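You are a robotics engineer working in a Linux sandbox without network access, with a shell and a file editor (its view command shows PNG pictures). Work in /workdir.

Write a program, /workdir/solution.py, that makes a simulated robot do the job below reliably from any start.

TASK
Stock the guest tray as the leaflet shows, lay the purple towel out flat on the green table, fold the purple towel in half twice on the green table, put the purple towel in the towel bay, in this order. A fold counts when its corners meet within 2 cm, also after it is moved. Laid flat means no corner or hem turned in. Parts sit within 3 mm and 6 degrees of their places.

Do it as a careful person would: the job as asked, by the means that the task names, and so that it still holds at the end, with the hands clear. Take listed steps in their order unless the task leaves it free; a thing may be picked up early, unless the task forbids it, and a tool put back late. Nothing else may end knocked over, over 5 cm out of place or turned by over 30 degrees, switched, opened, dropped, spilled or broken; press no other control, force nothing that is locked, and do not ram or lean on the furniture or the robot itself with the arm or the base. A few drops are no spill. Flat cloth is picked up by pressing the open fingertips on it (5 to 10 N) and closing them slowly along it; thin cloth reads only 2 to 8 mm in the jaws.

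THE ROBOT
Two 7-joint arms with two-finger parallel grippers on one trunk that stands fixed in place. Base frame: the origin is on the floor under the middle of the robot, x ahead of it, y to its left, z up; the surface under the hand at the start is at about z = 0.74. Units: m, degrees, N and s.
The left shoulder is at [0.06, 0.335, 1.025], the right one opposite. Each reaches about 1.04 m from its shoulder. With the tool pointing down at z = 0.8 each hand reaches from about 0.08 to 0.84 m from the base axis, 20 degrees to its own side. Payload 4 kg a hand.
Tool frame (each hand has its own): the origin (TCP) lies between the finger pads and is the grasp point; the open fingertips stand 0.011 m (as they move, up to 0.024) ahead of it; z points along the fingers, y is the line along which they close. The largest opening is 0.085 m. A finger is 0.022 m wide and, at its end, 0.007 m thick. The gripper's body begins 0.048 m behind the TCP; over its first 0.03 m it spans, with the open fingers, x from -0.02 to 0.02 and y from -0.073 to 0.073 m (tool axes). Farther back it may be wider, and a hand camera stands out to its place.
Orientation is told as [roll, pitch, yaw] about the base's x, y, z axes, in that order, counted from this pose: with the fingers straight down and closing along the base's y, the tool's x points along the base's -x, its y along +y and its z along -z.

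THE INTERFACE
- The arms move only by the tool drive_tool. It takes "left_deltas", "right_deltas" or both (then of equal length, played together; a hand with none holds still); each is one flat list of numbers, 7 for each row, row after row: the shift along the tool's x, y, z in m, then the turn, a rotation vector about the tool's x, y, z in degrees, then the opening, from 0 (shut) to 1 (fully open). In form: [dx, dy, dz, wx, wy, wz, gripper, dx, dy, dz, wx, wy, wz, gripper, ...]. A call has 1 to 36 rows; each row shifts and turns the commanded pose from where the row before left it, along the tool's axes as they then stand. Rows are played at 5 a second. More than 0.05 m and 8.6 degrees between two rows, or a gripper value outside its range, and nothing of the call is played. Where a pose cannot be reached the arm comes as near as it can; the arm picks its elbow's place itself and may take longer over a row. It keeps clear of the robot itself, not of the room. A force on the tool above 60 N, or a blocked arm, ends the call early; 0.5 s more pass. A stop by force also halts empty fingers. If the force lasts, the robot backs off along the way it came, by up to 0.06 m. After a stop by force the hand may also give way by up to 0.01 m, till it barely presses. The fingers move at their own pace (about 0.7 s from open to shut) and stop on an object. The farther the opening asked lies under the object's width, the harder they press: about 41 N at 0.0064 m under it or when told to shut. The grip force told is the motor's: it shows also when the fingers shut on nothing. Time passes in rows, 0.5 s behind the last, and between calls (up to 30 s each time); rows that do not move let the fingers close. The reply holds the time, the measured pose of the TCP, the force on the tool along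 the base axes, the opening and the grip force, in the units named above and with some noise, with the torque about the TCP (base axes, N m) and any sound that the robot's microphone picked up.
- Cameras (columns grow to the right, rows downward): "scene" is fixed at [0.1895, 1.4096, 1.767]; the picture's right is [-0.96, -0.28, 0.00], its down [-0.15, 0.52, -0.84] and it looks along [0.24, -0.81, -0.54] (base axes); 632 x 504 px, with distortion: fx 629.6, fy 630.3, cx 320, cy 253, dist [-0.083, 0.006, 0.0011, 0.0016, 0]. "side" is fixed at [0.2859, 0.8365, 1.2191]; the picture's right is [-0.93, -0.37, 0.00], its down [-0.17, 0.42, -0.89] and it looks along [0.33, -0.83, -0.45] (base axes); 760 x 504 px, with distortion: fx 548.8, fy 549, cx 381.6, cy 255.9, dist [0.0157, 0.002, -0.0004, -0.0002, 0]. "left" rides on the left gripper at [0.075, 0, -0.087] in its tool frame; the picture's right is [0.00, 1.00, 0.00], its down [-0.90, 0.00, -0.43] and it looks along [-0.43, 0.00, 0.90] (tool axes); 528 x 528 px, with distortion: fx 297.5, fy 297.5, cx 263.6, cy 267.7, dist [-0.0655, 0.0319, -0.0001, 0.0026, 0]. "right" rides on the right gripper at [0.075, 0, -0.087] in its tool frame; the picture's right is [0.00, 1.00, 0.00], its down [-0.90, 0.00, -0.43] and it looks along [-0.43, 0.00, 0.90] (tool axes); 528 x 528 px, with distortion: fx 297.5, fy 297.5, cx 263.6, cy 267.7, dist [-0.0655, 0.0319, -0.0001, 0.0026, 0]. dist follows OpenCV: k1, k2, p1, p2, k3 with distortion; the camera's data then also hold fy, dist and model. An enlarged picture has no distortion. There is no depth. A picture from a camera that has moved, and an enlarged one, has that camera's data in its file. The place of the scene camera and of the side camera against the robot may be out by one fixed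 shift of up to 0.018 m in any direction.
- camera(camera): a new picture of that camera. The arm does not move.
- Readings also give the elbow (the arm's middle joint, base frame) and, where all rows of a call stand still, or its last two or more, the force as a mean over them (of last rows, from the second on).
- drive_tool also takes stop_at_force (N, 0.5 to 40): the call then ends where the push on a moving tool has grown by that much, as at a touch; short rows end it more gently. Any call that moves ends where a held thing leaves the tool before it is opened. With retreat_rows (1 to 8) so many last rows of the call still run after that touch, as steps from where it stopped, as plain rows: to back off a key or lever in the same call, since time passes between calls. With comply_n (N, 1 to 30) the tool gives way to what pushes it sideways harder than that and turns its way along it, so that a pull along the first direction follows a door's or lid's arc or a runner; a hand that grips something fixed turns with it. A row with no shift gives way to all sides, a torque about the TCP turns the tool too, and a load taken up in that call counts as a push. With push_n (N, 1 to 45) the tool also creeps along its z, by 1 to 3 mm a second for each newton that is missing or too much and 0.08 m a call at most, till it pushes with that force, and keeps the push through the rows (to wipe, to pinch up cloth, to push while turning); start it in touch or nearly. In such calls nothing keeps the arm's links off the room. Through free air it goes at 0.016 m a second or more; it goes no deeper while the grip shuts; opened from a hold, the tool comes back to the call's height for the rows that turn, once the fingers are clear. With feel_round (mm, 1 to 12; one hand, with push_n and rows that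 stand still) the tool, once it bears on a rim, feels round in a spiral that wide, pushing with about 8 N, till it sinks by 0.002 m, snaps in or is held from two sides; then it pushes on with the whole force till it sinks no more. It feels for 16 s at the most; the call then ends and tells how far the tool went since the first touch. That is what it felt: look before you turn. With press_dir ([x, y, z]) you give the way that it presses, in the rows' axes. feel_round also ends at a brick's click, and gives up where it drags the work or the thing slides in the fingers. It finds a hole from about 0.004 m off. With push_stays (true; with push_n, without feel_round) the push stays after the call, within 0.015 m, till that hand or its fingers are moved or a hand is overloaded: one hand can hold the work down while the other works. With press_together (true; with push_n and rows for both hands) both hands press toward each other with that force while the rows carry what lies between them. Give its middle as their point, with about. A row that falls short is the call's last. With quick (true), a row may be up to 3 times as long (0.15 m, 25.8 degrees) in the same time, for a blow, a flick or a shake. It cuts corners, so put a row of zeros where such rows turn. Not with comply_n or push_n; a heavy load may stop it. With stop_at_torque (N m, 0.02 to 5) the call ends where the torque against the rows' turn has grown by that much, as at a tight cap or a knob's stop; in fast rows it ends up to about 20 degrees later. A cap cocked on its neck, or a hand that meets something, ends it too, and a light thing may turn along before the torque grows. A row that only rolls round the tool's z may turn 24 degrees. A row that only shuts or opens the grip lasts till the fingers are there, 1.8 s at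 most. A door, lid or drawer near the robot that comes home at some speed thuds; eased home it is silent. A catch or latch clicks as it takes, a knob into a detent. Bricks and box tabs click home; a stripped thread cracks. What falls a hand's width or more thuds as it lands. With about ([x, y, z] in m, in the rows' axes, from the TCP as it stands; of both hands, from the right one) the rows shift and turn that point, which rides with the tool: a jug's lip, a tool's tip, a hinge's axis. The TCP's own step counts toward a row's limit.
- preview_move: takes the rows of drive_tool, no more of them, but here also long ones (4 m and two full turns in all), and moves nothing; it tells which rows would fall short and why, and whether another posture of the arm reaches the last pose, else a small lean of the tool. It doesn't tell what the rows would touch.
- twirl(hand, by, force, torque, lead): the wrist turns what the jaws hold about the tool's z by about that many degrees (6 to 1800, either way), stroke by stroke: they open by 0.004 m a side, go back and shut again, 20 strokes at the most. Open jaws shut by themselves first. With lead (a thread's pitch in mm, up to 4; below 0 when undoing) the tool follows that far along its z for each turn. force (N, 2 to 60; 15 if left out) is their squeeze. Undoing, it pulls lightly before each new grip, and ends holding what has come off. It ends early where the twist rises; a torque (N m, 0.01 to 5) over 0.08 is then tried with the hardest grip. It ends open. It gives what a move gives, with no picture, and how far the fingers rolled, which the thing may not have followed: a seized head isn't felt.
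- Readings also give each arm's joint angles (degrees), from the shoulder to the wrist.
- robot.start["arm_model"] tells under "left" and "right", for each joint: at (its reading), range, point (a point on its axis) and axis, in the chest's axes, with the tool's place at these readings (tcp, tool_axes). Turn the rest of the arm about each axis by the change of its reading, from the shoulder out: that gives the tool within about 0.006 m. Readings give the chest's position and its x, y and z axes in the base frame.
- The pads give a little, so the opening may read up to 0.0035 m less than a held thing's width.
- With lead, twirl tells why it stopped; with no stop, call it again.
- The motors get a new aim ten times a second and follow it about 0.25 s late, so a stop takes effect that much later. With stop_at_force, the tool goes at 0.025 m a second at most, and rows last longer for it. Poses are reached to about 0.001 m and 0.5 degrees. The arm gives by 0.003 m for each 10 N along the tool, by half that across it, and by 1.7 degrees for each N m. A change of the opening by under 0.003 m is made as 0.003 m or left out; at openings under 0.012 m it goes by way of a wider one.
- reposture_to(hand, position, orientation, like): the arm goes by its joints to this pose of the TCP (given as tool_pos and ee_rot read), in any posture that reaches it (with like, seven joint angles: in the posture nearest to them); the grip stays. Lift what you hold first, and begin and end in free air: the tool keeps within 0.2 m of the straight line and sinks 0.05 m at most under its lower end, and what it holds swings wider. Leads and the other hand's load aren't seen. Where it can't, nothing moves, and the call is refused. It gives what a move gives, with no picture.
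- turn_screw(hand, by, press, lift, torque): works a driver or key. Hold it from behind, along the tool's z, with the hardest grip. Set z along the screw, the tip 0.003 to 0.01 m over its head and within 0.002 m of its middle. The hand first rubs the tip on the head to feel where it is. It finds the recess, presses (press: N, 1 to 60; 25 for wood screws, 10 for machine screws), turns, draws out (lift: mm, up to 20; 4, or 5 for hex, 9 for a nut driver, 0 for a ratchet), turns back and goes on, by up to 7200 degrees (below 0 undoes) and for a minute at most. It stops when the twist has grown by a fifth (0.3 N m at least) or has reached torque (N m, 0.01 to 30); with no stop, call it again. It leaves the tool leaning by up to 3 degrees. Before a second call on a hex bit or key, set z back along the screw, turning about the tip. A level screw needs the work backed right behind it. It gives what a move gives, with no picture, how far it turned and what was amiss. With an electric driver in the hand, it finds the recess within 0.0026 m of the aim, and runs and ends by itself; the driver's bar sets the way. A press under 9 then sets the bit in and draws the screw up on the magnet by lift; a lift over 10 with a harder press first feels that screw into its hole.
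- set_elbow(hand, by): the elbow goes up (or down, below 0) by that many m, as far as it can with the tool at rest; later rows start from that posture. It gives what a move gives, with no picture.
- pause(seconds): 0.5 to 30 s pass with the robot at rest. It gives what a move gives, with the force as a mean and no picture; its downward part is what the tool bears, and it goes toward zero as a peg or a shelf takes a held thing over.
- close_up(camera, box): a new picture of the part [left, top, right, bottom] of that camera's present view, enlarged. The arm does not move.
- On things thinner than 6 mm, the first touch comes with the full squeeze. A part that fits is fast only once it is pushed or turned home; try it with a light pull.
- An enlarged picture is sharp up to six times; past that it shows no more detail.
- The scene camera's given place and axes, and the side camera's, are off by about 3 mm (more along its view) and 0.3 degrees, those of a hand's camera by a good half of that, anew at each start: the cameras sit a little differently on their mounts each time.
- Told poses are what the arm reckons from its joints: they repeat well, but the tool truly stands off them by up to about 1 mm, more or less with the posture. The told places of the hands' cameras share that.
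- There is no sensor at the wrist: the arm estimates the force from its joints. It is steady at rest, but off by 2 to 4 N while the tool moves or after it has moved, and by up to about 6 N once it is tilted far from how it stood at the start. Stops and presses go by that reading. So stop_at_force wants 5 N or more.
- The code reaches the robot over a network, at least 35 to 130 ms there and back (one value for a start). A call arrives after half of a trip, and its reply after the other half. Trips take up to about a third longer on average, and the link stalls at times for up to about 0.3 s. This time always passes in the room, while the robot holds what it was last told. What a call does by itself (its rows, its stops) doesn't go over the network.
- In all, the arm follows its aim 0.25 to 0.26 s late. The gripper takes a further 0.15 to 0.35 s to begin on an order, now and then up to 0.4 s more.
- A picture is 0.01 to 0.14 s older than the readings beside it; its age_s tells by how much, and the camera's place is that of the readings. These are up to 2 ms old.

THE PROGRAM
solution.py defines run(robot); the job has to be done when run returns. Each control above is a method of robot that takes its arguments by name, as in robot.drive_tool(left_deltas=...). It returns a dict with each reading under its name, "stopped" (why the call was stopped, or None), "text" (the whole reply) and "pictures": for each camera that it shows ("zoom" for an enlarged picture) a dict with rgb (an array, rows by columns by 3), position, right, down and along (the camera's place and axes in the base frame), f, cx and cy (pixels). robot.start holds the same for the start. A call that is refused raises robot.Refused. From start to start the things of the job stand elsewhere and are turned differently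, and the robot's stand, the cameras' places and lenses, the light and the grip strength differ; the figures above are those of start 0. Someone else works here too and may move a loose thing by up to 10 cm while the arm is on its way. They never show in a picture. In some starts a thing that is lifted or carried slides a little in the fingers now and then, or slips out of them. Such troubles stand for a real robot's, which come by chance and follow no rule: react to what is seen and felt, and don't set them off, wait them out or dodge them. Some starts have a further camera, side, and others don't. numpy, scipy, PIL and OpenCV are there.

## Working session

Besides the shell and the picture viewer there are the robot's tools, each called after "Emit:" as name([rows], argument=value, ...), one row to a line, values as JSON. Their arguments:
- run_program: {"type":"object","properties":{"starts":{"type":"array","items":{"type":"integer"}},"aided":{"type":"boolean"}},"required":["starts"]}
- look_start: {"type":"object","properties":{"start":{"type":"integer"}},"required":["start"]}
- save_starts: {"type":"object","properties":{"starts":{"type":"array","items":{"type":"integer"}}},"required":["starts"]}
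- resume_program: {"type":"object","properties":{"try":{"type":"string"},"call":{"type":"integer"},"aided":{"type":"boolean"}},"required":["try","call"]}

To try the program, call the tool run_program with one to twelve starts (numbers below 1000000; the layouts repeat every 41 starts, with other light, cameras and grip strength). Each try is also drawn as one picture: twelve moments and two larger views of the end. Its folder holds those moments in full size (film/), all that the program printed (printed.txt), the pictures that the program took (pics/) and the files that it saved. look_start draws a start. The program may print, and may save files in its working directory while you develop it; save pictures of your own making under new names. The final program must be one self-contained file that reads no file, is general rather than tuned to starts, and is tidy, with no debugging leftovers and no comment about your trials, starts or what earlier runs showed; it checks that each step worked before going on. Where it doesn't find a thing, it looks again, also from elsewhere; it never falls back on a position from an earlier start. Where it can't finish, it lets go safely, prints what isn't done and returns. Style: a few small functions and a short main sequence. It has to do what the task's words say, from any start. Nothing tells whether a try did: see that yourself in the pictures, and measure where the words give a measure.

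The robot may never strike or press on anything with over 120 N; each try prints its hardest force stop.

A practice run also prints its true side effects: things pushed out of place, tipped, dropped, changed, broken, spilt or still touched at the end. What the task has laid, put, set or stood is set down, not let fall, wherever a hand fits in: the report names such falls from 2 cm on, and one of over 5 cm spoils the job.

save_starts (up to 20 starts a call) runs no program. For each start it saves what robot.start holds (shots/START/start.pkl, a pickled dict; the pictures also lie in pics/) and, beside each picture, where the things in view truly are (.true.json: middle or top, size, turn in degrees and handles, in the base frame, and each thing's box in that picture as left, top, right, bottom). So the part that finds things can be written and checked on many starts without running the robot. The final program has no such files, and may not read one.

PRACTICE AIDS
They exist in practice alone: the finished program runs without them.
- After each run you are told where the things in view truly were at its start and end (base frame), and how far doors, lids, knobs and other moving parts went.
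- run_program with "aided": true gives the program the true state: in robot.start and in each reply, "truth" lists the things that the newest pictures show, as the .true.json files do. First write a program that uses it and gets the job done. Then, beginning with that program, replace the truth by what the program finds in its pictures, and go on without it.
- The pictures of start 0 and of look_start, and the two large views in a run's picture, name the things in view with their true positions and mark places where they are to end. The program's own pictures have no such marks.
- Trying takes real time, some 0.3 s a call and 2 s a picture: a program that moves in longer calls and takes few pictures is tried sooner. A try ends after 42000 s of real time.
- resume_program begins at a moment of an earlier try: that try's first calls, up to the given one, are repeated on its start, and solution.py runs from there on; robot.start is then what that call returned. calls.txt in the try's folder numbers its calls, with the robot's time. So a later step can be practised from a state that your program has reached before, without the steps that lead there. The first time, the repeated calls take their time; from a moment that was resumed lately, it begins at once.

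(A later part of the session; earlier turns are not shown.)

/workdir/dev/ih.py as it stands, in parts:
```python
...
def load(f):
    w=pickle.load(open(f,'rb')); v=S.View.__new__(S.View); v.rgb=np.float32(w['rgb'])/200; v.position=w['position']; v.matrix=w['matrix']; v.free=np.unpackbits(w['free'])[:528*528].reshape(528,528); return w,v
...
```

Emit:
run_program(starts=[854,855,856,857,858,859,860,861,862,863,864,865], aided=true)

```text
start 854: the program ran to its end; ended at 177 s after 78 calls; force stops 0; side effects: none; picture: runs/092_start854/film.png
truly, at the start (base frame, m): guest tray middle [0.713, -0.472, 0.753], turned -21.0 degrees; green rinsing cup middle [0.619, 0.408, 0.784], turned -95.0 degrees; green cup lid middle [0.529, 0.415, 0.761], turned -95.0 degrees; shampoo bottle middle [0.401, 0.25, 0.783], turned 98.0 degrees; body wash bottle middle [0.62, 0.292, 0.79], turned -95.0 degrees; white soap dish middle [0.414, 0.333, 0.754], turned -19.0 degrees; yellow soap bar middle [0.447, 0.429, 0.759], turned 78.0 degrees; toothbrush box middle [0.705, 0.421, 0.827], turned -95.0 degrees; toothbrush box middle [0.701, 0.361, 0.827], turned -95.0 degrees; purple towel middle [0.55, 0.012, 0.754], its own corners [[0.671, 0.14, 0.743], [0.423, 0.176, 0.744], [0.441, -0.116, 0.743], [0.641, -0.157, 0.758]], 62% lying open; green table top [0.77, 0.0, 0.74], turned -90.0 degrees; towel bay top [0.688, -0.538, 0.745], turned -21.0 degrees; grey parts board middle [0.58, 0.356, 0.753], turned -95.0 degrees; dried plum tin middle [0.463, -0.19, 0.561], turned -90.0 degrees
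truly, at the end (base frame, m): guest tray middle [0.713, -0.472, 0.753], turned -21.0 degrees; green rinsing cup middle [0.619, 0.408, 0.784], turned -95.0 degrees; green cup lid middle [0.529, 0.415, 0.761], turned -95.0 degrees; shampoo bottle middle [0.401, 0.25, 0.783], turned 98.0 degrees; body wash bottle middle [0.62, 0.292, 0.79], turned -95.0 degrees; white soap dish middle [0.414, 0.333, 0.754], turned -19.0 degrees; yellow soap bar middle [0.447, 0.429, 0.759], turned 78.0 degrees; toothbrush box middle [0.705, 0.421, 0.827], turned -95.0 degrees; toothbrush box middle [0.701, 0.361, 0.827], turned -95.0 degrees; purple towel middle [0.686, -0.542, 0.759], its own corners [[0.58, -0.578, 0.758], [0.591, -0.578, 0.768], [0.587, -0.572, 0.748], [0.584, -0.579, 0.752]], 26% lying open; green table top [0.77, 0.0, 0.74], turned -90.0 degrees; towel bay top [0.688, -0.538, 0.745], turned -21.0 degrees; grey parts board middle [0.58, 0.356, 0.753], turned -95.0 degrees
truly, parts that move: brown carton back bottom flap turns from 90 (shut) to 0 (open) degrees: 0 at the start, 0 to 0 on the way, 0 at the end; brown carton front bottom flap turns from 90 (shut) to 0 (open) degrees: 0 at the start, 0 to 0 on the way, 0 at the end; brown carton left bottom flap turns from 90 (shut) to 0 (open) degrees: 0 at the start, 0 to 0 on the way, 0 at the end

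start 855: the program ran to its end; ended at 211 s after 95 calls; force stops 0; side effects: none; picture: runs/092_start855/film.png
truly, at the start (base frame, m): guest tray middle [0.744, -0.462, 0.753], turned 106.0 degrees; green rinsing cup middle [0.412, 0.356, 0.784], turned -70.0 degrees; green cup lid middle [0.5, 0.355, 0.761], turned -87.0 degrees; shampoo bottle middle [0.675, 0.248, 0.79], turned -87.0 degrees; body wash bottle middle [0.605, 0.245, 0.79], turned -87.0 degrees; white soap dish middle [0.434, 0.249, 0.756], turned 37.0 degrees; yellow soap bar middle [0.524, 0.256, 0.759], turned -87.0 degrees; toothbrush box middle [0.673, 0.383, 0.827], turned -87.0 degrees; toothbrush box middle [0.676, 0.323, 0.827], turned -87.0 degrees; purple towel middle [0.568, -0.036, 0.754], its own corners [[0.662, 0.114, 0.743], [0.411, 0.1, 0.744], [0.486, -0.182, 0.743], [0.69, -0.184, 0.758]], 63% lying open; green table top [0.77, -0.05, 0.74], turned -90.0 degrees; towel bay top [0.812, -0.442, 0.745], turned 106.0 degrees; grey parts board middle [0.557, 0.303, 0.753], turned -87.0 degrees
truly, at the end (base frame, m): guest tray middle [0.744, -0.462, 0.753], turned 106.0 degrees; green rinsing cup middle [0.412, 0.356, 0.784], turned -70.0 degrees; green cup lid middle [0.5, 0.355, 0.761], turned -87.0 degrees; shampoo bottle middle [0.675, 0.248, 0.79], turned -87.0 degrees; body wash bottle middle [0.605, 0.245, 0.79], turned -87.0 degrees; white soap dish middle [0.434, 0.249, 0.756], turned 37.0 degrees; yellow soap bar middle [0.524, 0.256, 0.759], turned -87.0 degrees; toothbrush box middle [0.673, 0.383, 0.827], turned -87.0 degrees; toothbrush box middle [0.676, 0.323, 0.827], turned -87.0 degrees; purple towel middle [0.808, -0.442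, 0.757], its own corners [[0.899, -0.51, 0.757], [0.881, -0.52, 0.762], [0.884, -0.508, 0.748], [0.892, -0.505, 0.752]], 28% lying open; green table top [0.77, -0.05, 0.74], turned -90.0 degrees; towel bay top [0.812, -0.442, 0.745], turned 106.0 degrees; grey parts board middle [0.557, 0.303, 0.753], turned -87.0 degrees

start 856: the program ran to its end; ended at 168 s after 71 calls; force stops 0; side effects: none; picture: runs/092_start856/film.png
truly, at the start (base frame, m): guest tray middle [0.67, -0.578, 0.753], turned -52.0 degrees; green rinsing cup middle [0.617, 0.264, 0.784], turned -93.0 degrees; green cup lid middle [0.418, 0.284, 0.758], turned 28.0 degrees; shampoo bottle middle [0.691, 0.144, 0.79], turned -93.0 degrees; body wash bottle middle [0.621, 0.148, 0.79], turned -93.0 degrees; white soap dish middle [0.462, 0.172, 0.756], turned -93.0 degrees; yellow soap bar middle [0.542, 0.167, 0.759], turned -93.0 degrees; toothbrush box middle [0.703, 0.279, 0.827], turned -93.0 degrees; toothbrush box middle [0.7, 0.219, 0.827], turned -93.0 degrees; purple towel middle [0.633, -0.105, 0.754], its own corners [[0.745, 0.032, 0.743], [0.494, 0.049, 0.744], [0.533, -0.24, 0.743], [0.736, -0.267, 0.758]], 63% lying open; green table top [0.77, -0.1, 0.74], turned -90.0 degrees; towel bay top [0.615, -0.621, 0.745], turned -52.0 degrees
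truly, at the end (base frame, m): guest tray middle [0.67, -0.578, 0.753], turned -52.0 degrees; green rinsing cup middle [0.617, 0.264, 0.784], turned -93.0 degrees; green cup lid middle [0.418, 0.284, 0.758], turned 28.0 degrees; shampoo bottle middle [0.691, 0.144, 0.79], turned -93.0 degrees; body wash bottle middle [0.621, 0.148, 0.79], turned -93.0 degrees; white soap dish middle [0.462, 0.172, 0.756], turned -93.0 degrees; yellow soap bar middle [0.542, 0.167, 0.759], turned -93.0 degrees; toothbrush box middle [0.703, 0.279, 0.827], turned -93.0 degrees; toothbrush box middle [0.7, 0.219, 0.827], turned -93.0 degrees; purple towel middle [0.615, -0.63, 0.759], its own corners [[0.613, -0.739, 0.759], [0.61, -0.733, 0.765], [0.608, -0.737, 0.748], [0.608, -0.738, 0.754]], 26% lying open; green table top [0.77, -0.1, 0.74], turned -90.0 degrees; towel bay top [0.615, -0.621, 0.745], turned -52.0 degrees; grey parts board middle [0.579, 0.21, 0.753], turned -93.0 degrees

start 857: the program ran to its end; ended at 257 s after 114 calls; force stops 0; side effects: none; picture: runs/092_start857/film.png
truly, at the start (base frame, m): guest tray middle [0.591, -0.457, 0.753], turned -8.0 degrees; green rinsing cup middle [0.574, 0.402, 0.784], turned -99.0 degrees; green cup lid middle [0.402, 0.416, 0.761], turned -91.0 degrees; shampoo bottle middle [0.636, 0.276, 0.79], turned -99.0 degrees; body wash bottle middle [0.567, 0.287, 0.79], turned -99.0 degrees; white soap dish middle [0.376, 0.277, 0.756], turned -89.0 degrees; yellow soap bar middle [0.49, 0.314, 0.759], turned -99.0 degrees; toothbrush box middle [0.661, 0.409, 0.827], turned -99.0 degrees; toothbrush box middle [0.652, 0.35, 0.827], turned -99.0 degrees; purple towel middle [0.53, -0.007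, 0.754], its own corners [[0.679, 0.087, 0.743], [0.447, 0.183, 0.744], [0.393, -0.104, 0.743], [0.576, -0.194, 0.758]], 63% lying open; green table top [0.72, 0.0, 0.74], turned -90.0 degrees; towel bay top [0.581, -0.526, 0.745], turned -8.0 degrees; grey parts board middle [0.531, 0.353, 0.753], turned -99.0 degrees; leaflet middle [0.861, -0.103, 0.873], turned -83.0 degrees
truly, at the end (base frame, m): guest tray middle [0.591, -0.457, 0.753], turned -8.0 degrees; green rinsing cup middle [0.574, 0.402, 0.784], turned -99.0 degrees; green cup lid middle [0.402, 0.416, 0.761], turned -91.0 degrees; shampoo bottle middle [0.636, 0.276, 0.79], turned -99.0 degrees; body wash bottle middle [0.567, 0.287, 0.79], turned -99.0 degrees; white soap dish middle [0.376, 0.277, 0.756], turned -89.0 degrees; yellow soap bar middle [0.49, 0.314, 0.759], turned -99.0 degrees; toothbrush box middle [0.661, 0.409, 0.827], turned -99.0 degrees; toothbrush box middle [0.652, 0.35, 0.827], turned -99.0 degrees; purple towel middle [0.575, -0.531, 0.757], its own corners [[0.484, -0.609, 0.75], [0.497, -0.575, 0.761], [0.511, -0.592, 0.748], [0.487, -0.598, 0.748]], 28% lying open; green table top [0.72, 0.0, 0.74], turned -90.0 degrees; towel bay top [0.581, -0.526, 0.745], turned -8.0 degrees; grey parts board middle [0.531, 0.353, 0.753], turned -99.0 degrees
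truly, parts that move: brown carton back bottom flap turns from 90 (shut) to 0 (open) degrees: 0 at the start, 0 to 0 on the way, 0 at the end; brown carton front bottom flap turns from 90 (shut) to 0 (open) degrees: 0 at the start, 0 to 0 on the way, 0 at the end; brown carton left bottom flap turns from 90 (shut) to 0 (open) degrees: 0 at the start, 0 to 0 on the way, 0 at the end

start 858: the program ran to its end; ended at 201 s after 90 calls; force stops 0; side effects: none; picture: runs/092_start858/film.png
truly, at the start (base frame, m): guest tray middle [0.478, -0.4, 0.753], turned -85.0 degrees; green rinsing cup middle [0.506, 0.326, 0.784], turned -90.0 degrees; green cup lid middle [0.416, 0.326, 0.761], turned -90.0 degrees; shampoo bottle middle [0.586, 0.211, 0.79], turned -90.0 degrees; body wash bottle middle [0.322, 0.388, 0.783], turned 103.0 degrees; white soap dish middle [0.327, 0.226, 0.756], turned 54.0 degrees; yellow soap bar middle [0.436, 0.226, 0.759], turned -90.0 degrees; toothbrush box middle [0.591, 0.346, 0.827], turned -90.0 degrees; toothbrush box middle [0.591, 0.286, 0.827], turned -90.0 degrees; purple towel middle [0.471, -0.061, 0.754], its own corners [[0.574, 0.082, 0.743], [0.323, 0.085, 0.744], [0.379, -0.202, 0.743], [0.583, -0.217, 0.758]], 62% lying open; green table top [0.67, -0.05, 0.74], turned -90.0 degrees; towel bay top [0.408, -0.406, 0.745], turned -85.0 degrees; grey parts board middle [0.471, 0.271, 0.753], turned -90.0 degrees
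truly, at the end (base frame, m): guest tray middle [0.478, -0.4, 0.753], turned -85.0 degrees; green rinsing cup middle [0.506, 0.326, 0.784], turned -90.0 degrees; green cup lid middle [0.416, 0.326, 0.761], turned -90.0 degrees; shampoo bottle middle [0.586, 0.211, 0.79], turned -90.0 degrees; body wash bottle middle [0.322, 0.388, 0.783], turned 103.0 degrees; white soap dish middle [0.327, 0.226, 0.756], turned 54.0 degrees; yellow soap bar middle [0.436, 0.226, 0.759], turned -90.0 degrees; toothbrush box middle [0.591, 0.346, 0.827], turned -90.0 degrees; toothbrush box middle [0.591, 0.286, 0.827], turned -90.0 degrees; purple towel middle [0.399, -0.424, 0.759], its own corners [[0.331, -0.508, 0.757], [0.335, -0.493, 0.767], [0.32, -0.493, 0.748], [0.322, -0.492, 0.756]], 26% lying open; green table top [0.67, -0.05, 0.74], turned -90.0 degrees; towel bay top [0.408, -0.406, 0.745], turned -85.0 degrees; grey parts board middle [0.471, 0.271, 0.753], turned -90.0 degrees

start 859: the program ran to its end; ended at 176 s after 77 calls; force stops 0; side effects: none; picture: runs/092_start859/film.png
truly, at the start (base frame, m): guest tray middle [0.629, -0.362, 0.753], turned 89.0 degrees; green rinsing cup middle [0.456, 0.401, 0.784], turned -92.0 degrees; green cup lid middle [0.298, 0.457, 0.76], turned 54.0 degrees; shampoo bottle middle [0.532, 0.283, 0.79], turned -92.0 degrees; body wash bottle middle [0.462, 0.285, 0.79], turned -92.0 degrees; white soap dish middle [0.272, 0.253, 0.756], turned 164.0 degrees; yellow soap bar middle [0.383, 0.303, 0.759], turned -92.0 degrees; toothbrush box middle [0.541, 0.418, 0.827], turned -92.0 degrees; toothbrush box middle [0.539, 0.358, 0.827], turned -92.0 degrees; purple towel middle [0.508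, 0.013, 0.754], its own corners [[0.625, 0.146, 0.743], [0.376, 0.174, 0.744], [0.403, -0.117, 0.743], [0.604, -0.152, 0.758]], 62% lying open; green table top [0.62, 0.0, 0.74], turned -90.0 degrees; towel bay top [0.699, -0.363, 0.745], turned 89.0 degrees; grey parts board middle [0.419, 0.347, 0.753], turned -92.0 degrees; leaflet middle [0.797, 0.041, 0.873], turned -80.0 degrees
truly, at the end (base frame, m): guest tray middle [0.629, -0.362, 0.753], turned 89.0 degrees; green rinsing cup middle [0.456, 0.401, 0.784], turned -92.0 degrees; green cup lid middle [0.298, 0.457, 0.76], turned 54.0 degrees; shampoo bottle middle [0.532, 0.283, 0.79], turned -92.0 degrees; body wash bottle middle [0.462, 0.285, 0.79], turned -92.0 degrees; white soap dish middle [0.272, 0.253, 0.756], turned 164.0 degrees; yellow soap bar middle [0.383, 0.303, 0.759], turned -92.0 degrees; toothbrush box middle [0.541, 0.418, 0.827], turned -92.0 degrees; toothbrush box middle [0.539, 0.358, 0.827], turned -92.0 degrees; purple towel middle [0.692, -0.368, 0.758], its own corners [[0.611, -0.445, 0.758], [0.61, -0.408, 0.766], [0.613, -0.441, 0.748], [0.611, -0.437, 0.753]], 27% lying open; green table top [0.62, 0.0, 0.74], turned -90.0 degrees; towel bay top [0.699, -0.363, 0.745], turned 89.0 degrees; grey parts board middle [0.419, 0.347, 0.753], turned -92.0 degrees

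start 860: the program ran to its end; ended at 190 s after 89 calls; force stops 0; side effects: none; picture: runs/092_start860/film.png
truly, at the start (base frame, m): guest tray middle [0.732, -0.438, 0.753], turned 105.0 degrees; green rinsing cup middle [0.605, 0.321, 0.784], turned -92.0 degrees; green cup lid middle [0.429, 0.354, 0.761], turned -147.0 degrees; shampoo bottle middle [0.682, 0.203, 0.79], turned -92.0 degrees; body wash bottle middle [0.612, 0.205, 0.79], turned -92.0 degrees; white soap dish middle [0.413, 0.214, 0.755], turned -24.0 degrees; yellow soap bar middle [0.532, 0.223, 0.759], turned -92.0 degrees; toothbrush box middle [0.691, 0.338, 0.827], turned -92.0 degrees; toothbrush box middle [0.689, 0.278, 0.827], turned -92.0 degrees; purple towel middle [0.633, -0.01, 0.754], its own corners [[0.771, 0.101, 0.743], [0.523, 0.167, 0.75], [0.508, -0.121, 0.743], [0.7, -0.189, 0.758]], 62% lying open; green table top [0.77, -0.05, 0.74], turned -90.0 degrees; towel bay top [0.8, -0.421, 0.745], turned 105.0 degrees; grey parts board middle [0.569, 0.267, 0.753], turned -92.0 degrees; dried plum tin middle [0.463, -0.24, 0.561], turned -90.0 degrees
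truly, at the end (base frame, m): guest tray middle [0.732, -0.438, 0.753], turned 105.0 degrees; green rinsing cup middle [0.605, 0.321, 0.784], turned -92.0 degrees; green cup lid middle [0.429, 0.354, 0.761], turned -147.0 degrees; shampoo bottle middle [0.682, 0.203, 0.79], turned -92.0 degrees; body wash bottle middle [0.612, 0.205, 0.79], turned -92.0 degrees; white soap dish middle [0.413, 0.214, 0.755], turned -24.0 degrees; yellow soap bar middle [0.532, 0.223, 0.759], turned -92.0 degrees; toothbrush box middle [0.691, 0.338, 0.827], turned -92.0 degrees; toothbrush box middle [0.689, 0.278, 0.827], turned -92.0 degrees; purple towel middle [0.794, -0.422, 0.759], its own corners [[0.719, -0.483, 0.757], [0.721, -0.477, 0.766], [0.737, -0.515, 0.748], [0.735, -0.514, 0.755]], 27% lying open; green table top [0.77, -0.05, 0.74], turned -90.0 degrees; towel bay top [0.8, -0.421, 0.745], turned 105.0 degrees; grey parts board middle [0.569, 0.267, 0.753], turned -92.0 degrees
truly, parts that move: brown carton front bottom flap turns from 90 (shut) to 0 (open) degrees: 0 at the start, 0 to 0 on the way, 0 at the end; brown carton back bottom flap turns from 90 (shut) to 0 (open) degrees: 0 at the start, 0 to 0 on the way, 0 at the end

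start 861: the program ran to its end; ended at 179 s after 84 calls; force stops 0; side effects: none; picture: runs/092_start861/film.png
truly, at the start (base frame, m): guest tray middle [0.596, -0.404, 0.753], turned 20.0 degrees; green rinsing cup middle [0.565, 0.404, 0.784], turned -92.0 degrees; green cup lid middle [0.408, 0.395, 0.761], turned 3.0 degrees; shampoo bottle middle [0.641, 0.287, 0.79], turned -92.0 degrees; body wash bottle middle [0.571, 0.289, 0.79], turned -92.0 degrees; white soap dish middle [0.366, 0.254, 0.755], turned 50.0 degrees; yellow soap bar middle [0.492, 0.307, 0.759], turned -92.0 degrees; toothbrush box middle [0.651, 0.421, 0.827], turned -92.0 degrees; toothbrush box middle [0.649, 0.361, 0.827], turned -92.0 degrees; purple towel middle [0.604, 0.006, 0.754], its own corners [[0.731, 0.129, 0.743], [0.484, 0.175, 0.744], [0.489, -0.117, 0.743], [0.687, -0.167, 0.758]], 62% lying open; green table top [0.72, 0.0, 0.74], turned -90.0 degrees; towel bay top [0.62, -0.47, 0.745], turned 20.0 degrees; grey parts board middle [0.528, 0.35, 0.753], turned -92.0 degrees; leaflet middle [0.874, 0.087, 0.873], turned -105.0 degrees
truly, at the end (base frame, m): guest tray middle [0.596, -0.404, 0.753], turned 20.0 degrees; green rinsing cup middle [0.565, 0.404, 0.784], turned -92.0 degrees; green cup lid middle [0.408, 0.395, 0.761], turned 3.0 degrees; shampoo bottle middle [0.641, 0.287, 0.79], turned -92.0 degrees; body wash bottle middle [0.571, 0.289, 0.79], turned -92.0 degrees; white soap dish middle [0.366, 0.254, 0.755], turned 50.0 degrees; yellow soap bar middle [0.492, 0.307, 0.759], turned -92.0 degrees; toothbrush box middle [0.651, 0.421, 0.827], turned -92.0 degrees; toothbrush box middle [0.649, 0.361, 0.827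], turned -92.0 degrees; purple towel middle [0.615, -0.473, 0.758], its own corners [[0.562, -0.566, 0.759], [0.554, -0.558, 0.762], [0.556, -0.562, 0.748], [0.559, -0.565, 0.753]], 27% lying open; green table top [0.72, 0.0, 0.74], turned -90.0 degrees; towel bay top [0.62, -0.47, 0.745], turned 20.0 degrees; grey parts board middle [0.528, 0.35, 0.753], turned -92.0 degrees

start 862: the program ran to its end; ended at 203 s after 88 calls; force stops 0; side effects: none; picture: runs/092_start862/film.png
truly, at the start (base frame, m): guest tray middle [0.641, -0.495, 0.753], turned 103.0 degrees; green rinsing cup middle [0.298, 0.28, 0.781], turned -123.0 degrees; green cup lid middle [0.417, 0.291, 0.761], turned -88.0 degrees; shampoo bottle middle [0.59, 0.181, 0.79], turned -88.0 degrees; body wash bottle middle [0.52, 0.179, 0.79], turned -88.0 degrees; white soap dish middle [0.368, 0.175, 0.756], turned 95.0 degrees; yellow soap bar middle [0.44, 0.192, 0.759], turned -88.0 degrees; toothbrush box middle [0.591, 0.316, 0.827], turned -88.0 degrees; toothbrush box middle [0.593, 0.256, 0.827], turned -88.0 degrees; purple towel middle [0.511, -0.1, 0.754], its own corners [[0.647, 0.015, 0.743], [0.403, 0.078, 0.744], [0.388, -0.214, 0.743], [0.583, -0.277, 0.758]], 63% lying open; green table top [0.67, -0.1, 0.74], turned -90.0 degrees; towel bay top [0.709, -0.48, 0.745], turned 103.0 degrees; grey parts board middle [0.473, 0.238, 0.753], turned -88.0 degrees
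truly, at the end (base frame, m): guest tray middle [0.641, -0.495, 0.753], turned 103.0 degrees; green rinsing cup middle [0.298, 0.28, 0.781], turned -123.0 degrees; green cup lid middle [0.417, 0.291, 0.761], turned -88.0 degrees; shampoo bottle middle [0.59, 0.181, 0.79], turned -88.0 degrees; body wash bottle middle [0.52, 0.179, 0.79], turned -88.0 degrees; white soap dish middle [0.368, 0.175, 0.756], turned 95.0 degrees; yellow soap bar middle [0.44, 0.192, 0.759], turned -88.0 degrees; toothbrush box middle [0.591, 0.316, 0.827], turned -88.0 degrees; toothbrush box middle [0.593, 0.256, 0.827], turned -88.0 degrees; purple towel middle [0.706, -0.494, 0.76], its own corners [[0.655, -0.588, 0.758], [0.647, -0.575, 0.766], [0.646, -0.581, 0.748], [0.649, -0.582, 0.754]], 26% lying open; green table top [0.67, -0.1, 0.74], turned -90.0 degrees; towel bay top [0.709, -0.48, 0.745], turned 103.0 degrees; grey parts board middle [0.473, 0.238, 0.753], turned -88.0 degrees

start 863: the program ran to its end; ended at 189 s after 81 calls; force stops 0; side effects: none; picture: runs/092_start863/film.png
truly, at the start (base frame, m): guest tray middle [0.523, -0.495, 0.753], turned -97.0 degrees; green rinsing cup middle [0.317, 0.295, 0.784], turned -155.0 degrees; green cup lid middle [0.405, 0.251, 0.761], turned -93.0 degrees; shampoo bottle middle [0.569, 0.128, 0.79], turned -93.0 degrees; body wash bottle middle [0.499, 0.132, 0.79], turned -93.0 degrees; white soap dish middle [0.34, 0.154, 0.756], turned -93.0 degrees; yellow soap bar middle [0.42, 0.15, 0.759], turned -93.0 degrees; toothbrush box middle [0.58, 0.263, 0.827], turned -93.0 degrees; toothbrush box middle [0.578, 0.203, 0.827], turned -93.0 degrees; purple towel middle [0.531,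 -0.154, 0.754], its own corners [[0.681, -0.061, 0.743], [0.449, 0.036, 0.744], [0.393, -0.25, 0.743], [0.577, -0.341, 0.758]], 63% lying open; green table top [0.67, -0.15, 0.74], turned -90.0 degrees; towel bay top [0.453, -0.487, 0.745], turned -97.0 degrees; grey parts board middle [0.457, 0.194, 0.753], turned -93.0 degrees; leaflet middle [0.827, -0.117, 0.873], turned -83.0 degrees
truly, at the end (base frame, m): guest tray middle [0.523, -0.495, 0.753], turned -97.0 degrees; green rinsing cup middle [0.317, 0.295, 0.784], turned -155.0 degrees; green cup lid middle [0.405, 0.251, 0.761], turned -93.0 degrees; shampoo bottle middle [0.569, 0.128, 0.79], turned -93.0 degrees; body wash bottle middle [0.499, 0.132, 0.79], turned -93.0 degrees; white soap dish middle [0.34, 0.154, 0.756], turned -93.0 degrees; yellow soap bar middle [0.42, 0.15, 0.759], turned -93.0 degrees; toothbrush box middle [0.58, 0.263, 0.827], turned -93.0 degrees; toothbrush box middle [0.578, 0.203, 0.827], turned -93.0 degrees; purple towel middle [0.453, -0.492, 0.758], its own corners [[0.354, -0.545, 0.758], [0.363, -0.536, 0.769], [0.358, -0.541, 0.748], [0.362, -0.546, 0.753]], 27% lying open; green table top [0.67, -0.15, 0.74], turned -90.0 degrees; towel bay top [0.453, -0.487, 0.745], turned -97.0 degrees; grey parts board middle [0.457, 0.194, 0.753], turned -93.0 degrees
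truly, parts that move: brown carton back wall turns from 90 (shut) to 0 (open) degrees: 178 at the start, 178 to 178 on the way, 178 at the end; brown carton back bottom flap turns from 90 (shut) to 0 (open) degrees: 0 at the start, 0 to 0 on the way, 0 at the end; brown carton front bottom flap turns from 90 (shut) to 0 (open) degrees: 0 at the start, 0 to 0 on the way, 0 at the end; brown carton left bottom flap turns from 90 (shut) to 0 (open) degrees: 0 at the start, 0 to 0 on the way, 0 at the end; brown carton left wall turns from 90 (shut) to 0 (open) degrees: 2 at the start, 2 to 2 on the way, 2 at the end; brown carton right bottom flap turns from 90 (shut) to 0 (open) degrees: -0 at the start, -0 to -0 on the way, -0 at the end

start 864: the program ran to its end; ended at 202 s after 84 calls; force stops 0; side effects: none; picture: runs/092_start864/film.png
truly, at the start (base frame, m): guest tray middle [0.574, -0.545, 0.753], turned -109.0 degrees; green rinsing cup middle [0.505, 0.255, 0.784], turned -90.0 degrees; green cup lid middle [0.304, 0.27, 0.758], turned 15.0 degrees; shampoo bottle middle [0.585, 0.14, 0.79], turned -90.0 degrees; body wash bottle middle [0.515, 0.14, 0.79], turned -90.0 degrees; white soap dish middle [0.3, 0.095, 0.754], turned 1.0 degrees; yellow soap bar middle [0.435, 0.155, 0.759], turned -90.0 degrees; toothbrush box middle [0.59, 0.275, 0.827], turned -90.0 degrees; toothbrush box middle [0.59, 0.215, 0.827], turned -90.0 degrees; purple towel middle [0.488, -0.156, 0.754], its own corners [[0.626, -0.046, 0.743], [0.385, 0.024, 0.744], [0.362, -0.267, 0.743], [0.555, -0.336, 0.758]], 62% lying open; green table top [0.67, -0.15, 0.74], turned -90.0 degrees; towel bay top [0.507, -0.522, 0.745], turned -109.0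 degrees; grey parts board middle [0.47, 0.2, 0.753], turned -90.0 degrees
truly, at the end (base frame, m): guest tray middle [0.574, -0.545, 0.753], turned -109.0 degrees; green rinsing cup middle [0.505, 0.255, 0.784], turned -90.0 degrees; green cup lid middle [0.304, 0.27, 0.758], turned 15.0 degrees; shampoo bottle middle [0.585, 0.14, 0.79], turned -90.0 degrees; body wash bottle middle [0.515, 0.14, 0.79], turned -90.0 degrees; white soap dish middle [0.3, 0.095, 0.754], turned 1.0 degrees; yellow soap bar middle [0.435, 0.155, 0.759], turned -90.0 degrees; toothbrush box middle [0.59, 0.275, 0.827], turned -90.0 degrees; toothbrush box middle [0.59, 0.215, 0.827], turned -90.0 degrees; purple towel middle [0.497, -0.53, 0.758], its own corners [[0.403, -0.588, 0.757], [0.416, -0.54, 0.763], [0.403, -0.582, 0.748], [0.401, -0.579, 0.755]], 27% lying open; green table top [0.67, -0.15, 0.74], turned -90.0 degrees; towel bay top [0.507, -0.522, 0.745], turned -109.0 degrees; grey parts board middle [0.47, 0.2, 0.753], turned -90.0 degrees

start 865: the program ran to its end; ended at 171 s after 84 calls; force stops 0; side effects: none; picture: runs/092_start865/film.png
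truly, at the start (base frame, m): guest tray middle [0.621, -0.445, 0.753], turned -69.0 degrees; green rinsing cup middle [0.562, 0.339, 0.784], turned -90.0 degrees; green cup lid middle [0.472, 0.338, 0.761], turned -90.0 degrees; shampoo bottle middle [0.642, 0.224, 0.79], turned -90.0 degrees; body wash bottle middle [0.572, 0.224, 0.79], turned -90.0 degrees; white soap dish middle [0.364, 0.195, 0.754], turned -160.0 degrees; yellow soap bar middle [0.492, 0.238, 0.759], turned -90.0 degrees; toothbrush box middle [0.647, 0.359, 0.827], turned -90.0 degrees; toothbrush box middle [0.647, 0.299, 0.827], turned -90.0 degrees; purple towel middle [0.604, -0.063, 0.754], its own corners [[0.746, 0.042, 0.743], [0.507, 0.121, 0.744], [0.474, -0.17, 0.743], [0.664, -0.246, 0.758]], 63% lying open; green table top [0.72, -0.05, 0.74], turned -90.0 degrees; towel bay top [0.556, -0.47, 0.745], turned -69.0 degrees; grey parts board middle [0.527, 0.283, 0.753], turned -90.0 degrees
truly, at the end (base frame, m): guest tray middle [0.621, -0.445, 0.753], turned -69.0 degrees; green rinsing cup middle [0.562, 0.339, 0.784], turned -90.0 degrees; green cup lid middle [0.472, 0.338, 0.761], turned -90.0 degrees; shampoo bottle middle [0.642, 0.224, 0.79], turned -90.0 degrees; body wash bottle middle [0.572, 0.224, 0.79], turned -90.0 degrees; white soap dish middle [0.364, 0.195, 0.754], turned -160.0 degrees; yellow soap bar middle [0.492, 0.238, 0.759], turned -90.0 degrees; toothbrush box middle [0.647, 0.359, 0.827], turned -90.0 degrees; toothbrush box middle [0.647, 0.299, 0.827], turned -90.0 degrees; purple towel middle [0.552, -0.471, 0.758], its own corners [[0.49, -0.552, 0.758], [0.492, -0.541, 0.771], [0.507, -0.569, 0.748], [0.503, -0.568, 0.754]], 27% lying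 open; green table top [0.72, -0.05, 0.74], turned -90.0 degrees; towel bay top [0.556, -0.47, 0.745], turned -69.0 degrees; grey parts board middle [0.527, 0.283, 0.753], turned -90.0 degrees
truly, parts that move: brown carton back bottom flap turns from 90 (shut) to 0 (open) degrees: 0 at the start, 0 to 0 on the way, 0 at the end; brown carton right bottom flap turns from 90 (shut) to 0 (open) degrees: -0 at the start, -0 to -0 on the way, -0 at the end; brown carton front bottom flap turns from 90 (shut) to 0 (open) degrees: 0 at the start, 0 to 0 on the way, 0 at the end; brown carton left bottom flap turns from 90 (shut) to 0 (open) degrees: 0 at the start, 0 to 0 on the way, 0 at the end
```

```bash
cd /workdir; python3 dev/tx.py 092; for d in runs/092_*; do echo $d; grep -h "CORNERS\|TUG\|nipped\|stopped" $d/log.txt | sed 's/\[[0-9]* [0-9]* [0-9]*\]//' | cut -c1-210; done
```

```text
092_854 d2 T0 l1  AB,DC   6,  4   0, -4 | aim  -5,  6 | ABD   3, 10  -5,  3   3, -3 zB 24 [13 13] | bay   5,  8  -6,  4   1,  8 zB 23 [10 10] 
092_855 d2 T0 r1  AB,DC   4,  1   0, -3 | aim  -4,  3 | ABD   2, 16  -4,  6   2, -2 zB 19 [18 18] | bay   7, 13  10, -7   0,  9 zB 17 [20 20] 
092_856 d1 T0 r1  AB,DC   0, 11   0, -4 | aim  -7,  9 | ABD   0,  9  -3,  4   4, -3 zB 21 [13 13] | bay  -2,  5  -4, -2   1,  1 zB 20 [ 6  6] 
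092_857 d2 T0 l1  AB,DC   7,  3   4, -5 | aim  -5,  8 | ABD   5, 14  -1, -1   6, -5 zB 23 [19 19] | bay  27, 16  23, -7  24,  6 zB 23 [24 31] 
092_858 d2 T0 l1  AB,DC   1,  0  -3, -2 | aim  -7,  8 | ABD -10, 17  -6, -5   0, -2 zB 23 [22 22] | bay  -9, 17  -7, -7  -2,  0 zB 23 [24 24] 
092_859 d1 T0 r1  AB,DC   2,  4   2, -5 | aim  -5,  6 | ABD   2, 11  -4,  2   5, -4 zB 22 [15 15] | bay   3,  5  -1,-13   2, -4 zB 21 [18 18] 
092_860 d1 T0 r1  AB,DC   0,  4   1, -4 | aim  -7,  7 | ABD   1, 14  -3,  2   4, -3 zB 23 [17 17] | bay   1, 10  -2, -7   2, -2 zB 22 [17 17] 
092_861 d1 T0 l1  AB,DC  -5,  4  -3, -4 | aim  -2,  9 | ABD  -3,  8   2, -4   1, -2 zB 23 [13 13] | bay  -4,  5   0, -8  -2,  3 zB 23 [14 14] 
092_862 d1 T0 l1  AB,DC -10,  5  -3, -5 | aim  -3,  8 | ABD  -6, 10   4, -8   1, -4 zB 24 [20 20] | bay  -7, 12   5,-12  -2,  3 zB 20 [26 26] 
092_863 d2 T0 l1  AB,DC   4,  6  -3, -4 | aim  -7, 10 | ABD   2, 12  -7,  3   0, -3 zB 23 [15 15] | bay   4,  4  -5, -5  -4,  5 zB 24 [12 12] 
092_864 d2 T0 l1  AB,DC   3,  3   4, -3 | aim  -3,  8 | ABD   0, 16  -3, -2   6, -3 zB 21 [19 19] | bay  -2, 11  -4,-16   2, -2 zB 21 [26 26] 
092_865 d1 T0 l1  AB,DC   0,  2   0, -2 | aim  -2,  7 | ABD   1, 14  -1,  1   3, -1 zB 22 [15 15] | bay   1, 10   2,-12   5, -2 zB 21 [22 22] 
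runs/092_start854
 CORNERS ([4, 13], [-1, -3], [[-1, -2], [-4, -12], [-9, -6], [-1, -6]], [13, 23, 3, 7], np.float64(0.759), 0)
runs/092_start855
 CORNERS ([1, 0], [21, -5], [[4, 7], [-16, 11], [-9, 0], [-1, 0]], [12, 17, 3, 7], np.float64(0.759), 32)
runs/092_start856
 CORNERS ([8, 2], [-2, -2], [[2, 0], [-4, -2], [-2, 2], [-2, 3]], [14, 20, 3, 9], np.float64(0.759), 0)
runs/092_start857
 CORNERS ([25, 5], [-3, -1], [[1, -2], [-21, -5], [-15, -28], [-8, -5]], [5, 23, 3, 3], np.float64(0.759), 1)
 TUG 0.02 [22, 4] 0.0129 [25, 20, 82, 34, 119, 21] [-85, -50, 14]
 TOWEL nipped [('right', 0.0, 'G0.2', [0.4, 0.3, 1.3], array([ 0.513 , -0.5251,  0.7907]), np.float64(0.0415), [-8.9, 43.6, 23.0, 96.9, -22.8, 43.7, 37.1])]
 CORNERS ([27, 4], [-2, -1], [[0, -2], [-24, -5], [-16, -28], [-9, -5]], [5, 23, 3, 3], np.float64(0.759), 1)
 TUG 0.018 [24, 4] 0.012 [23, 18, 80, 35, 117, 21] [-85, -48, 14]
 TOWEL nipped [('right', 0.0048, 'G12.3', [0.7, -1.5, 1.0], array([ 0.5129, -0.5231,  0.7893]), np.float64(0.0416), [-8.3, 44.0, 23.8, 96.9, -23.8, 44.1, 37.8])]
 CORNERS ([26, -2], [-1, 0], [[19, -6], [-6, -4], [0, -32], [8, -8]], [5, 19, 3, 3], np.float64(0.759), 1)
 TUG 0.016 [23, -2] 0.0 [21, 16, 97, 16, 116, 19] [-86, -67, 14]
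 TOWEL nipped [('right', 0.0064, 'G13.1', [-0.3, -1.7, 0.8], array([ 0.5088, -0.542 ,  0.7874]), np.float64(0.0414), [-11.2, 44.4, 23.0, 96.1, -23.4, 44.2, 39.5])]
 CORNERS ([21, 13], [13, -3], [[21, -6], [-14, -15], [1, -31], [9, -7]], [5, 16, 3, 3], np.float64(0.759), 1)
runs/092_start858
 CORNERS ([28, -2], [-1, -3], [[2, 2], [-23, 4], [-16, 11], [-15, 9]], [10, 23, 3, 12], np.float64(0.759), 0)
 TUG 0.02 [25, -2] 0.0073 [25, 119, 20, 117, 24, 28, 88] [56, -81, 14]
 TOWEL nipped [('right', 0.0036, 'G46.8', [-1.1, -0.3, -1.0], array([ 0.346 , -0.4242,  0.7904]), np.float64(0.0417), [-15.8, 27.7, 3.4, 133.3, -4.9, 18.7, 31.4])]
 CORNERS ([46, 7], [-3, -11], [[5, 3], [-37, 2], [-12, 12], [-12, 10]], [10, 18, 3, 11], np.float64(0.759), 0)
 TUG 0.018 [43, 7] 0.005 [23, 127, 18, 111, 33, 43, 72] [39, -72, 14]
 TOWEL nipped [('right', 0.006, 'G28.8', [-1.2, -2.1, 2.3], array([ 0.3535, -0.4069,  0.7894]), np.float64(0.0418), [-13.1, 28.1, 2.4, 132.9, -3.6, 18.7, 26.3])]
 CORNERS ([10, 7], [5, -3], [[15, 7], [1, 1], [-1, 16], [-2, 14]], [12, 22, 3, 11], np.float64(0.759), 0)
runs/092_start859
 CORNERS ([20, 4], [-2, -3], [[1, -2], [-17, -6], [-4, -6], [-8, -4]], [12, 21, 3, 8], np.float64(0.759), 0)
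 TUG 0.02 [17, 3] 0.0124 [25, 20, 25, 116, 88, 28] [-55, 81, 14]
 TOWEL nipped [('right', 0.0043, 'G40.8', [0.6, 0.4, -0.2], array([ 0.6338, -0.3733,  0.7912]), np.float64(0.0424), [4.1, 51.1, 16.0, 77.2, -15.3, 53.7, 17.8])]
 CORNERS ([2, 0], [35, -1], [[9, -3], [-28, -4], [5, -5], [1, -3]], [13, 21, 3, 8], np.float64(0.759), 0)
runs/092_start860
 CORNERS ([19, 4], [-3, -4], [[2, -3], [-14, -7], [-8, -5], [-9, -3]], [11, 22, 3, 9], np.float64(0.759), 1)
 TUG 0.02 [16, 3] 0.0011 [25, 20, 28, 115, 97, 18] [-66, 77, 14]
 TOWEL nipped [('right', 0.0041, 'G24.0', [-1.1, -1.3, -0.5], array([ 0.7468, -0.4573,  0.7912]), np.float64(0.0417), [-16.6, 71.0, -25.2, 34.1, 24.6, 77.8, 19.7])]
 CORNERS ([35, 6], [-10, -5], [[-6, 0], [-32, -4], [-16, -2], [-17, 0]], [11, 20, 3, 9], np.float64(0.759), 1)
 TUG 0.018 [32, 5] 0.006 [23, 18, 25, 115, 74, 42] [-41, 81, 14]
 TOWEL nipped [('right', 0.0081, 'G25.0', [-0.6, -1.1, 1.2], array([ 0.7384, -0.4348,  0.7895]), np.float64(0.0409), [-15.4, 68.4, -22.7, 40.1, 21.8, 74.2, 17.7])]
 CORNERS ([26, 0], [-4, -3], [[-23, 3], [-35, -3], [-13, -2], [-14, 0]], [14, 25, 3, 9], np.float64(0.759), 1)
 TUG 0.016 [23, 0] 0.0112 [21, 16, 22, 114, 76, 39] [-44, 83, 14]
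 TOWEL nipped [('right', 0.0107, 'G35.6', [-0.4, -0.5, 0.8], array([ 0.7352, -0.4387,  0.7871]), np.float64(0.041), [-15.9, 67.8, -22.5, 42.0, 21.8, 72.7, 17.7])]
 CORNERS ([3, -1], [37, -6], [[-43, 3], [-48, 0], [-7, -4], [-8, -3]], [12, 21, 3, 10], np.float64(0.759), 1)
runs/092_start861
 CORNERS ([16, -2], [-2, -2], [[2, -4], [-12, 0], [-3, 0], [0, -2]], [14, 23, 3, 8], np.float64(0.759), 0)
 TUG 0.02 [13, -2] 0.0123 [25, 20, 92, 24, 119, 19] [-86, -60, 14]
 TOWEL nipped [('right', 0.0053, 'G8.6', [2.1, 0.3, 0.0], array([ 0.56  , -0.5092,  0.7908]), np.float64(0.0415), [-9.1, 46.8, 18.4, 88.0, -18.1, 48.1, 56.7])]
 CORNERS ([19, 1], [-1, -2], [[-4, 0], [-22, -1], [-10, 3], [-6, 1]], [14, 21, 3, 8], np.float64(0.759), 0)
 TUG 0.018 [16, 1] 0.0169 [23, 18, 82, 33, 117, 20] [-86, -51, 14]
 TOWEL nipped [('right', 0.0061, 'G5.7', [1.7, 0.4, 0.2], array([ 0.5576, -0.4999,  0.7898]), np.float64(0.042), [-8.5, 46.2, 17.9, 89.4, -18.1, 47.0, 55.8])]
 CORNERS ([12, -5], [-1, -1], [[-2, -2], [-13, 3], [-8, 2], [-4, 1]], [14, 17, 3, 8], np.float64(0.759), 0)
runs/092_start862
 CORNERS ([26, -14], [-2, -1], [[2, 3], [-22, 15], [-10, 10], [-7, 8]], [13, 20, 3, 10], np.float64(0.759), 1)
 TUG 0.02 [23, -13] 0.005 [25, 20, 16, 121, 93, 23] [-61, 89, 14]
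 TOWEL nipped [('right', 0.0036, 'G37.2', [0.3, 0.2, -0.1], array([ 0.6421, -0.512 ,  0.7917]), np.float64(0.0425), [-31.3, 58.7, -30.7, 66.7, 29.7, 61.9, 15.0])]
 CORNERS ([50, -14], [-2, -3], [[13, -6], [-34, 8], [5, 2], [7, -2]], [12, 18, 3, 10], np.float64(0.759), 1)
 TUG 0.018 [47, -13] -0.0003 [23, 18, 24, 115, 81, 35] [-48, 81, 14]
 TOWEL nipped [('right', 0.0048, 'G36.4', [0.4, 0.5, 0.4], array([ 0.6474, -0.4997,  0.7897]), np.float64(0.0409), [-29.8, 58.8, -30.2, 66.8, 29.4, 61.3, 13.9])]
 CORNERS ([22, 12], [-4, -6], [[8, 2], [-11, -7], [-2, 8], [1, 5]], [13, 20, 3, 9], np.float64(0.759), 1)
 TUG 0.016 [19, 11] 0.0001 [21, 16, 43, 105, 98, 14] [-69, 62, 14]
 TOWEL nipped [('right', 0.0048, 'G36.4', [-0.4, 0.4, 0.5], array([ 0.6714, -0.5144,  0.7883]), np.float64(0.0413), [-28.4, 62.1, -28.6, 58.2, 27.5, 65.5, 18.1])]
 CORNERS ([16, -3], [-1, -3], [[10, 2], [-5, 6], [1, 9], [3, 6]], [13, 21, 3, 9], np.float64(0.759), 1)
runs/092_start863
 CORNERS ([11, 9], [-1, -4], [[2, -2], [-7, -10], [-2, -6], [3, -10]], [13, 24, 3, 8], np.float64(0.759), 0)
runs/092_start864
 CORNERS ([29, 0], [-4, 0], [[1, -2], [-25, -4], [-10, 0], [-11, 1]], [11, 21, 3, 9], np.float64(0.759), 1)
 TUG 0.02 [26, 0] 0.0 [25, 20, 115, 28, 19, 97] [65, -77, 14]
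 TOWEL nipped [('right', 0.0041, 'G26.9', [-2.1, -3.1, -0.9], array([ 0.4419, -0.5226,  0.7912]), np.float64(0.0418), [-11.6, 38.2, 22.4, 109.6, -23.2, 37.0, 32.9])]
 CORNERS ([4, 1], [45, -3], [[3, -4], [-47, -3], [-3, -2], [-5, 1]], [12, 18, 3, 10], np.float64(0.759), 1)
runs/092_start865
 CORNERS ([25, -1], [-2, -2], [[2, -1], [-21, 0], [-9, -3], [-11, 2]], [10, 21, 3, 9], np.float64(0.759), 0)
 TUG 0.02 [22, -1] 0.0062 [25, 20, 117, 24, 23, 92] [60, -82, 14]
 TOWEL nipped [('right', 0.0068, 'G23.0', [2.3, 0.3, 1.1], array([ 0.501 , -0.51  ,  0.7915]), np.float64(0.0416), [-10.3, 41.7, 18.5, 99.7, -18.4, 41.8, 62.2])]
 CORNERS ([21, 4], [-1, -1], [[-27, 4], [-34, -2], [-13, 0], [-15, 3]], [14, 22, 3, 9], np.float64(0.759), 0)
 TUG 0.018 [18, 3] 0.0168 [23, 18, 115, 24, 35, 81] [48, -81, 14]
 TOWEL nipped [('right', 0.0088, 'G30.2', [2.2, -0.1, -0.1], array([ 0.498 , -0.4982,  0.7901]), np.float64(0.0414), [-9.2, 41.0, 18.1, 101.8, -18.4, 39.8, 61.0])]
 CORNERS ([1, 0], [29, -1], [[-31, 5], [-40, -1], [-8, -4], [-11, 0]], [13, 26, 3, 9], np.float64(0.759), 0)
```

```bash
cd /workdir && cat > dev/cv.py <<'EOF'
# montage of the straight-down corner looks
import sys,glob,pickle,numpy as np,cv2
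rows=[]
for d in sys.argv[1:]:
    ims=[]
    for f in sorted(glob.glob(f'/workdir/runs/{d}/c*.pkl'))[:4]:
        p=pickle.load(open(f,'rb')); rgb,pos,M,_=p['views'][0]; c=p['corner']; ax=p['axes']
        s=np.arange(-0.11,0.03,0.0005); pts=c+s[None,:,None]*ax[0]+s[:,None,None]*ax[1]
        def proj(P):
            q=(P-pos)@M.T; return (q[...,:2]/q[...,2:]).astype(np.float32)
        uv=proj(pts); im=cv2.remap(rgb,uv[...,0],uv[...,1],cv2.INTER_LINEAR); im=np.uint8(np.clip(im*1.5,0,255)).copy()
        for k,q in enumerate(p['true']):
            a=((q-c)@ax.T+0.11)/0.0005; cv2.putText(im,'ABCD'[k],(int(a[0])-4,int(a[1])+4),0,0.4,(255,255,0),1)
        cv2.putText(im,d[-3:],(3,14),0,0.5,(255,255,255),1); ims.append(im)
    rows.append(np.hstack(ims+[np.zeros_like(ims[0])]*(4-len(ims))))
cv2.imwrite('/workdir/view/c.png',np.vstack(rows)[...,::-1])
EOF
grep -n "def project" -A6 src/d_vision.py; python3 dev/cv.py 092_start859 092_start864 092_start858 092_start860 092_start865
```

```text
30:    def project(self, points):
31-        scaled = (points - self.position) @ self.matrix.T
32-        return scaled[..., :2] / np.maximum(scaled[..., 2:], 0.004)
33-
34-    def pixels_per_metre(self, point):
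35-        return np.linalg.norm(np.cross(self.matrix[0], self.matrix[2])) / max(self.depth(point), 0.05)
36-
```

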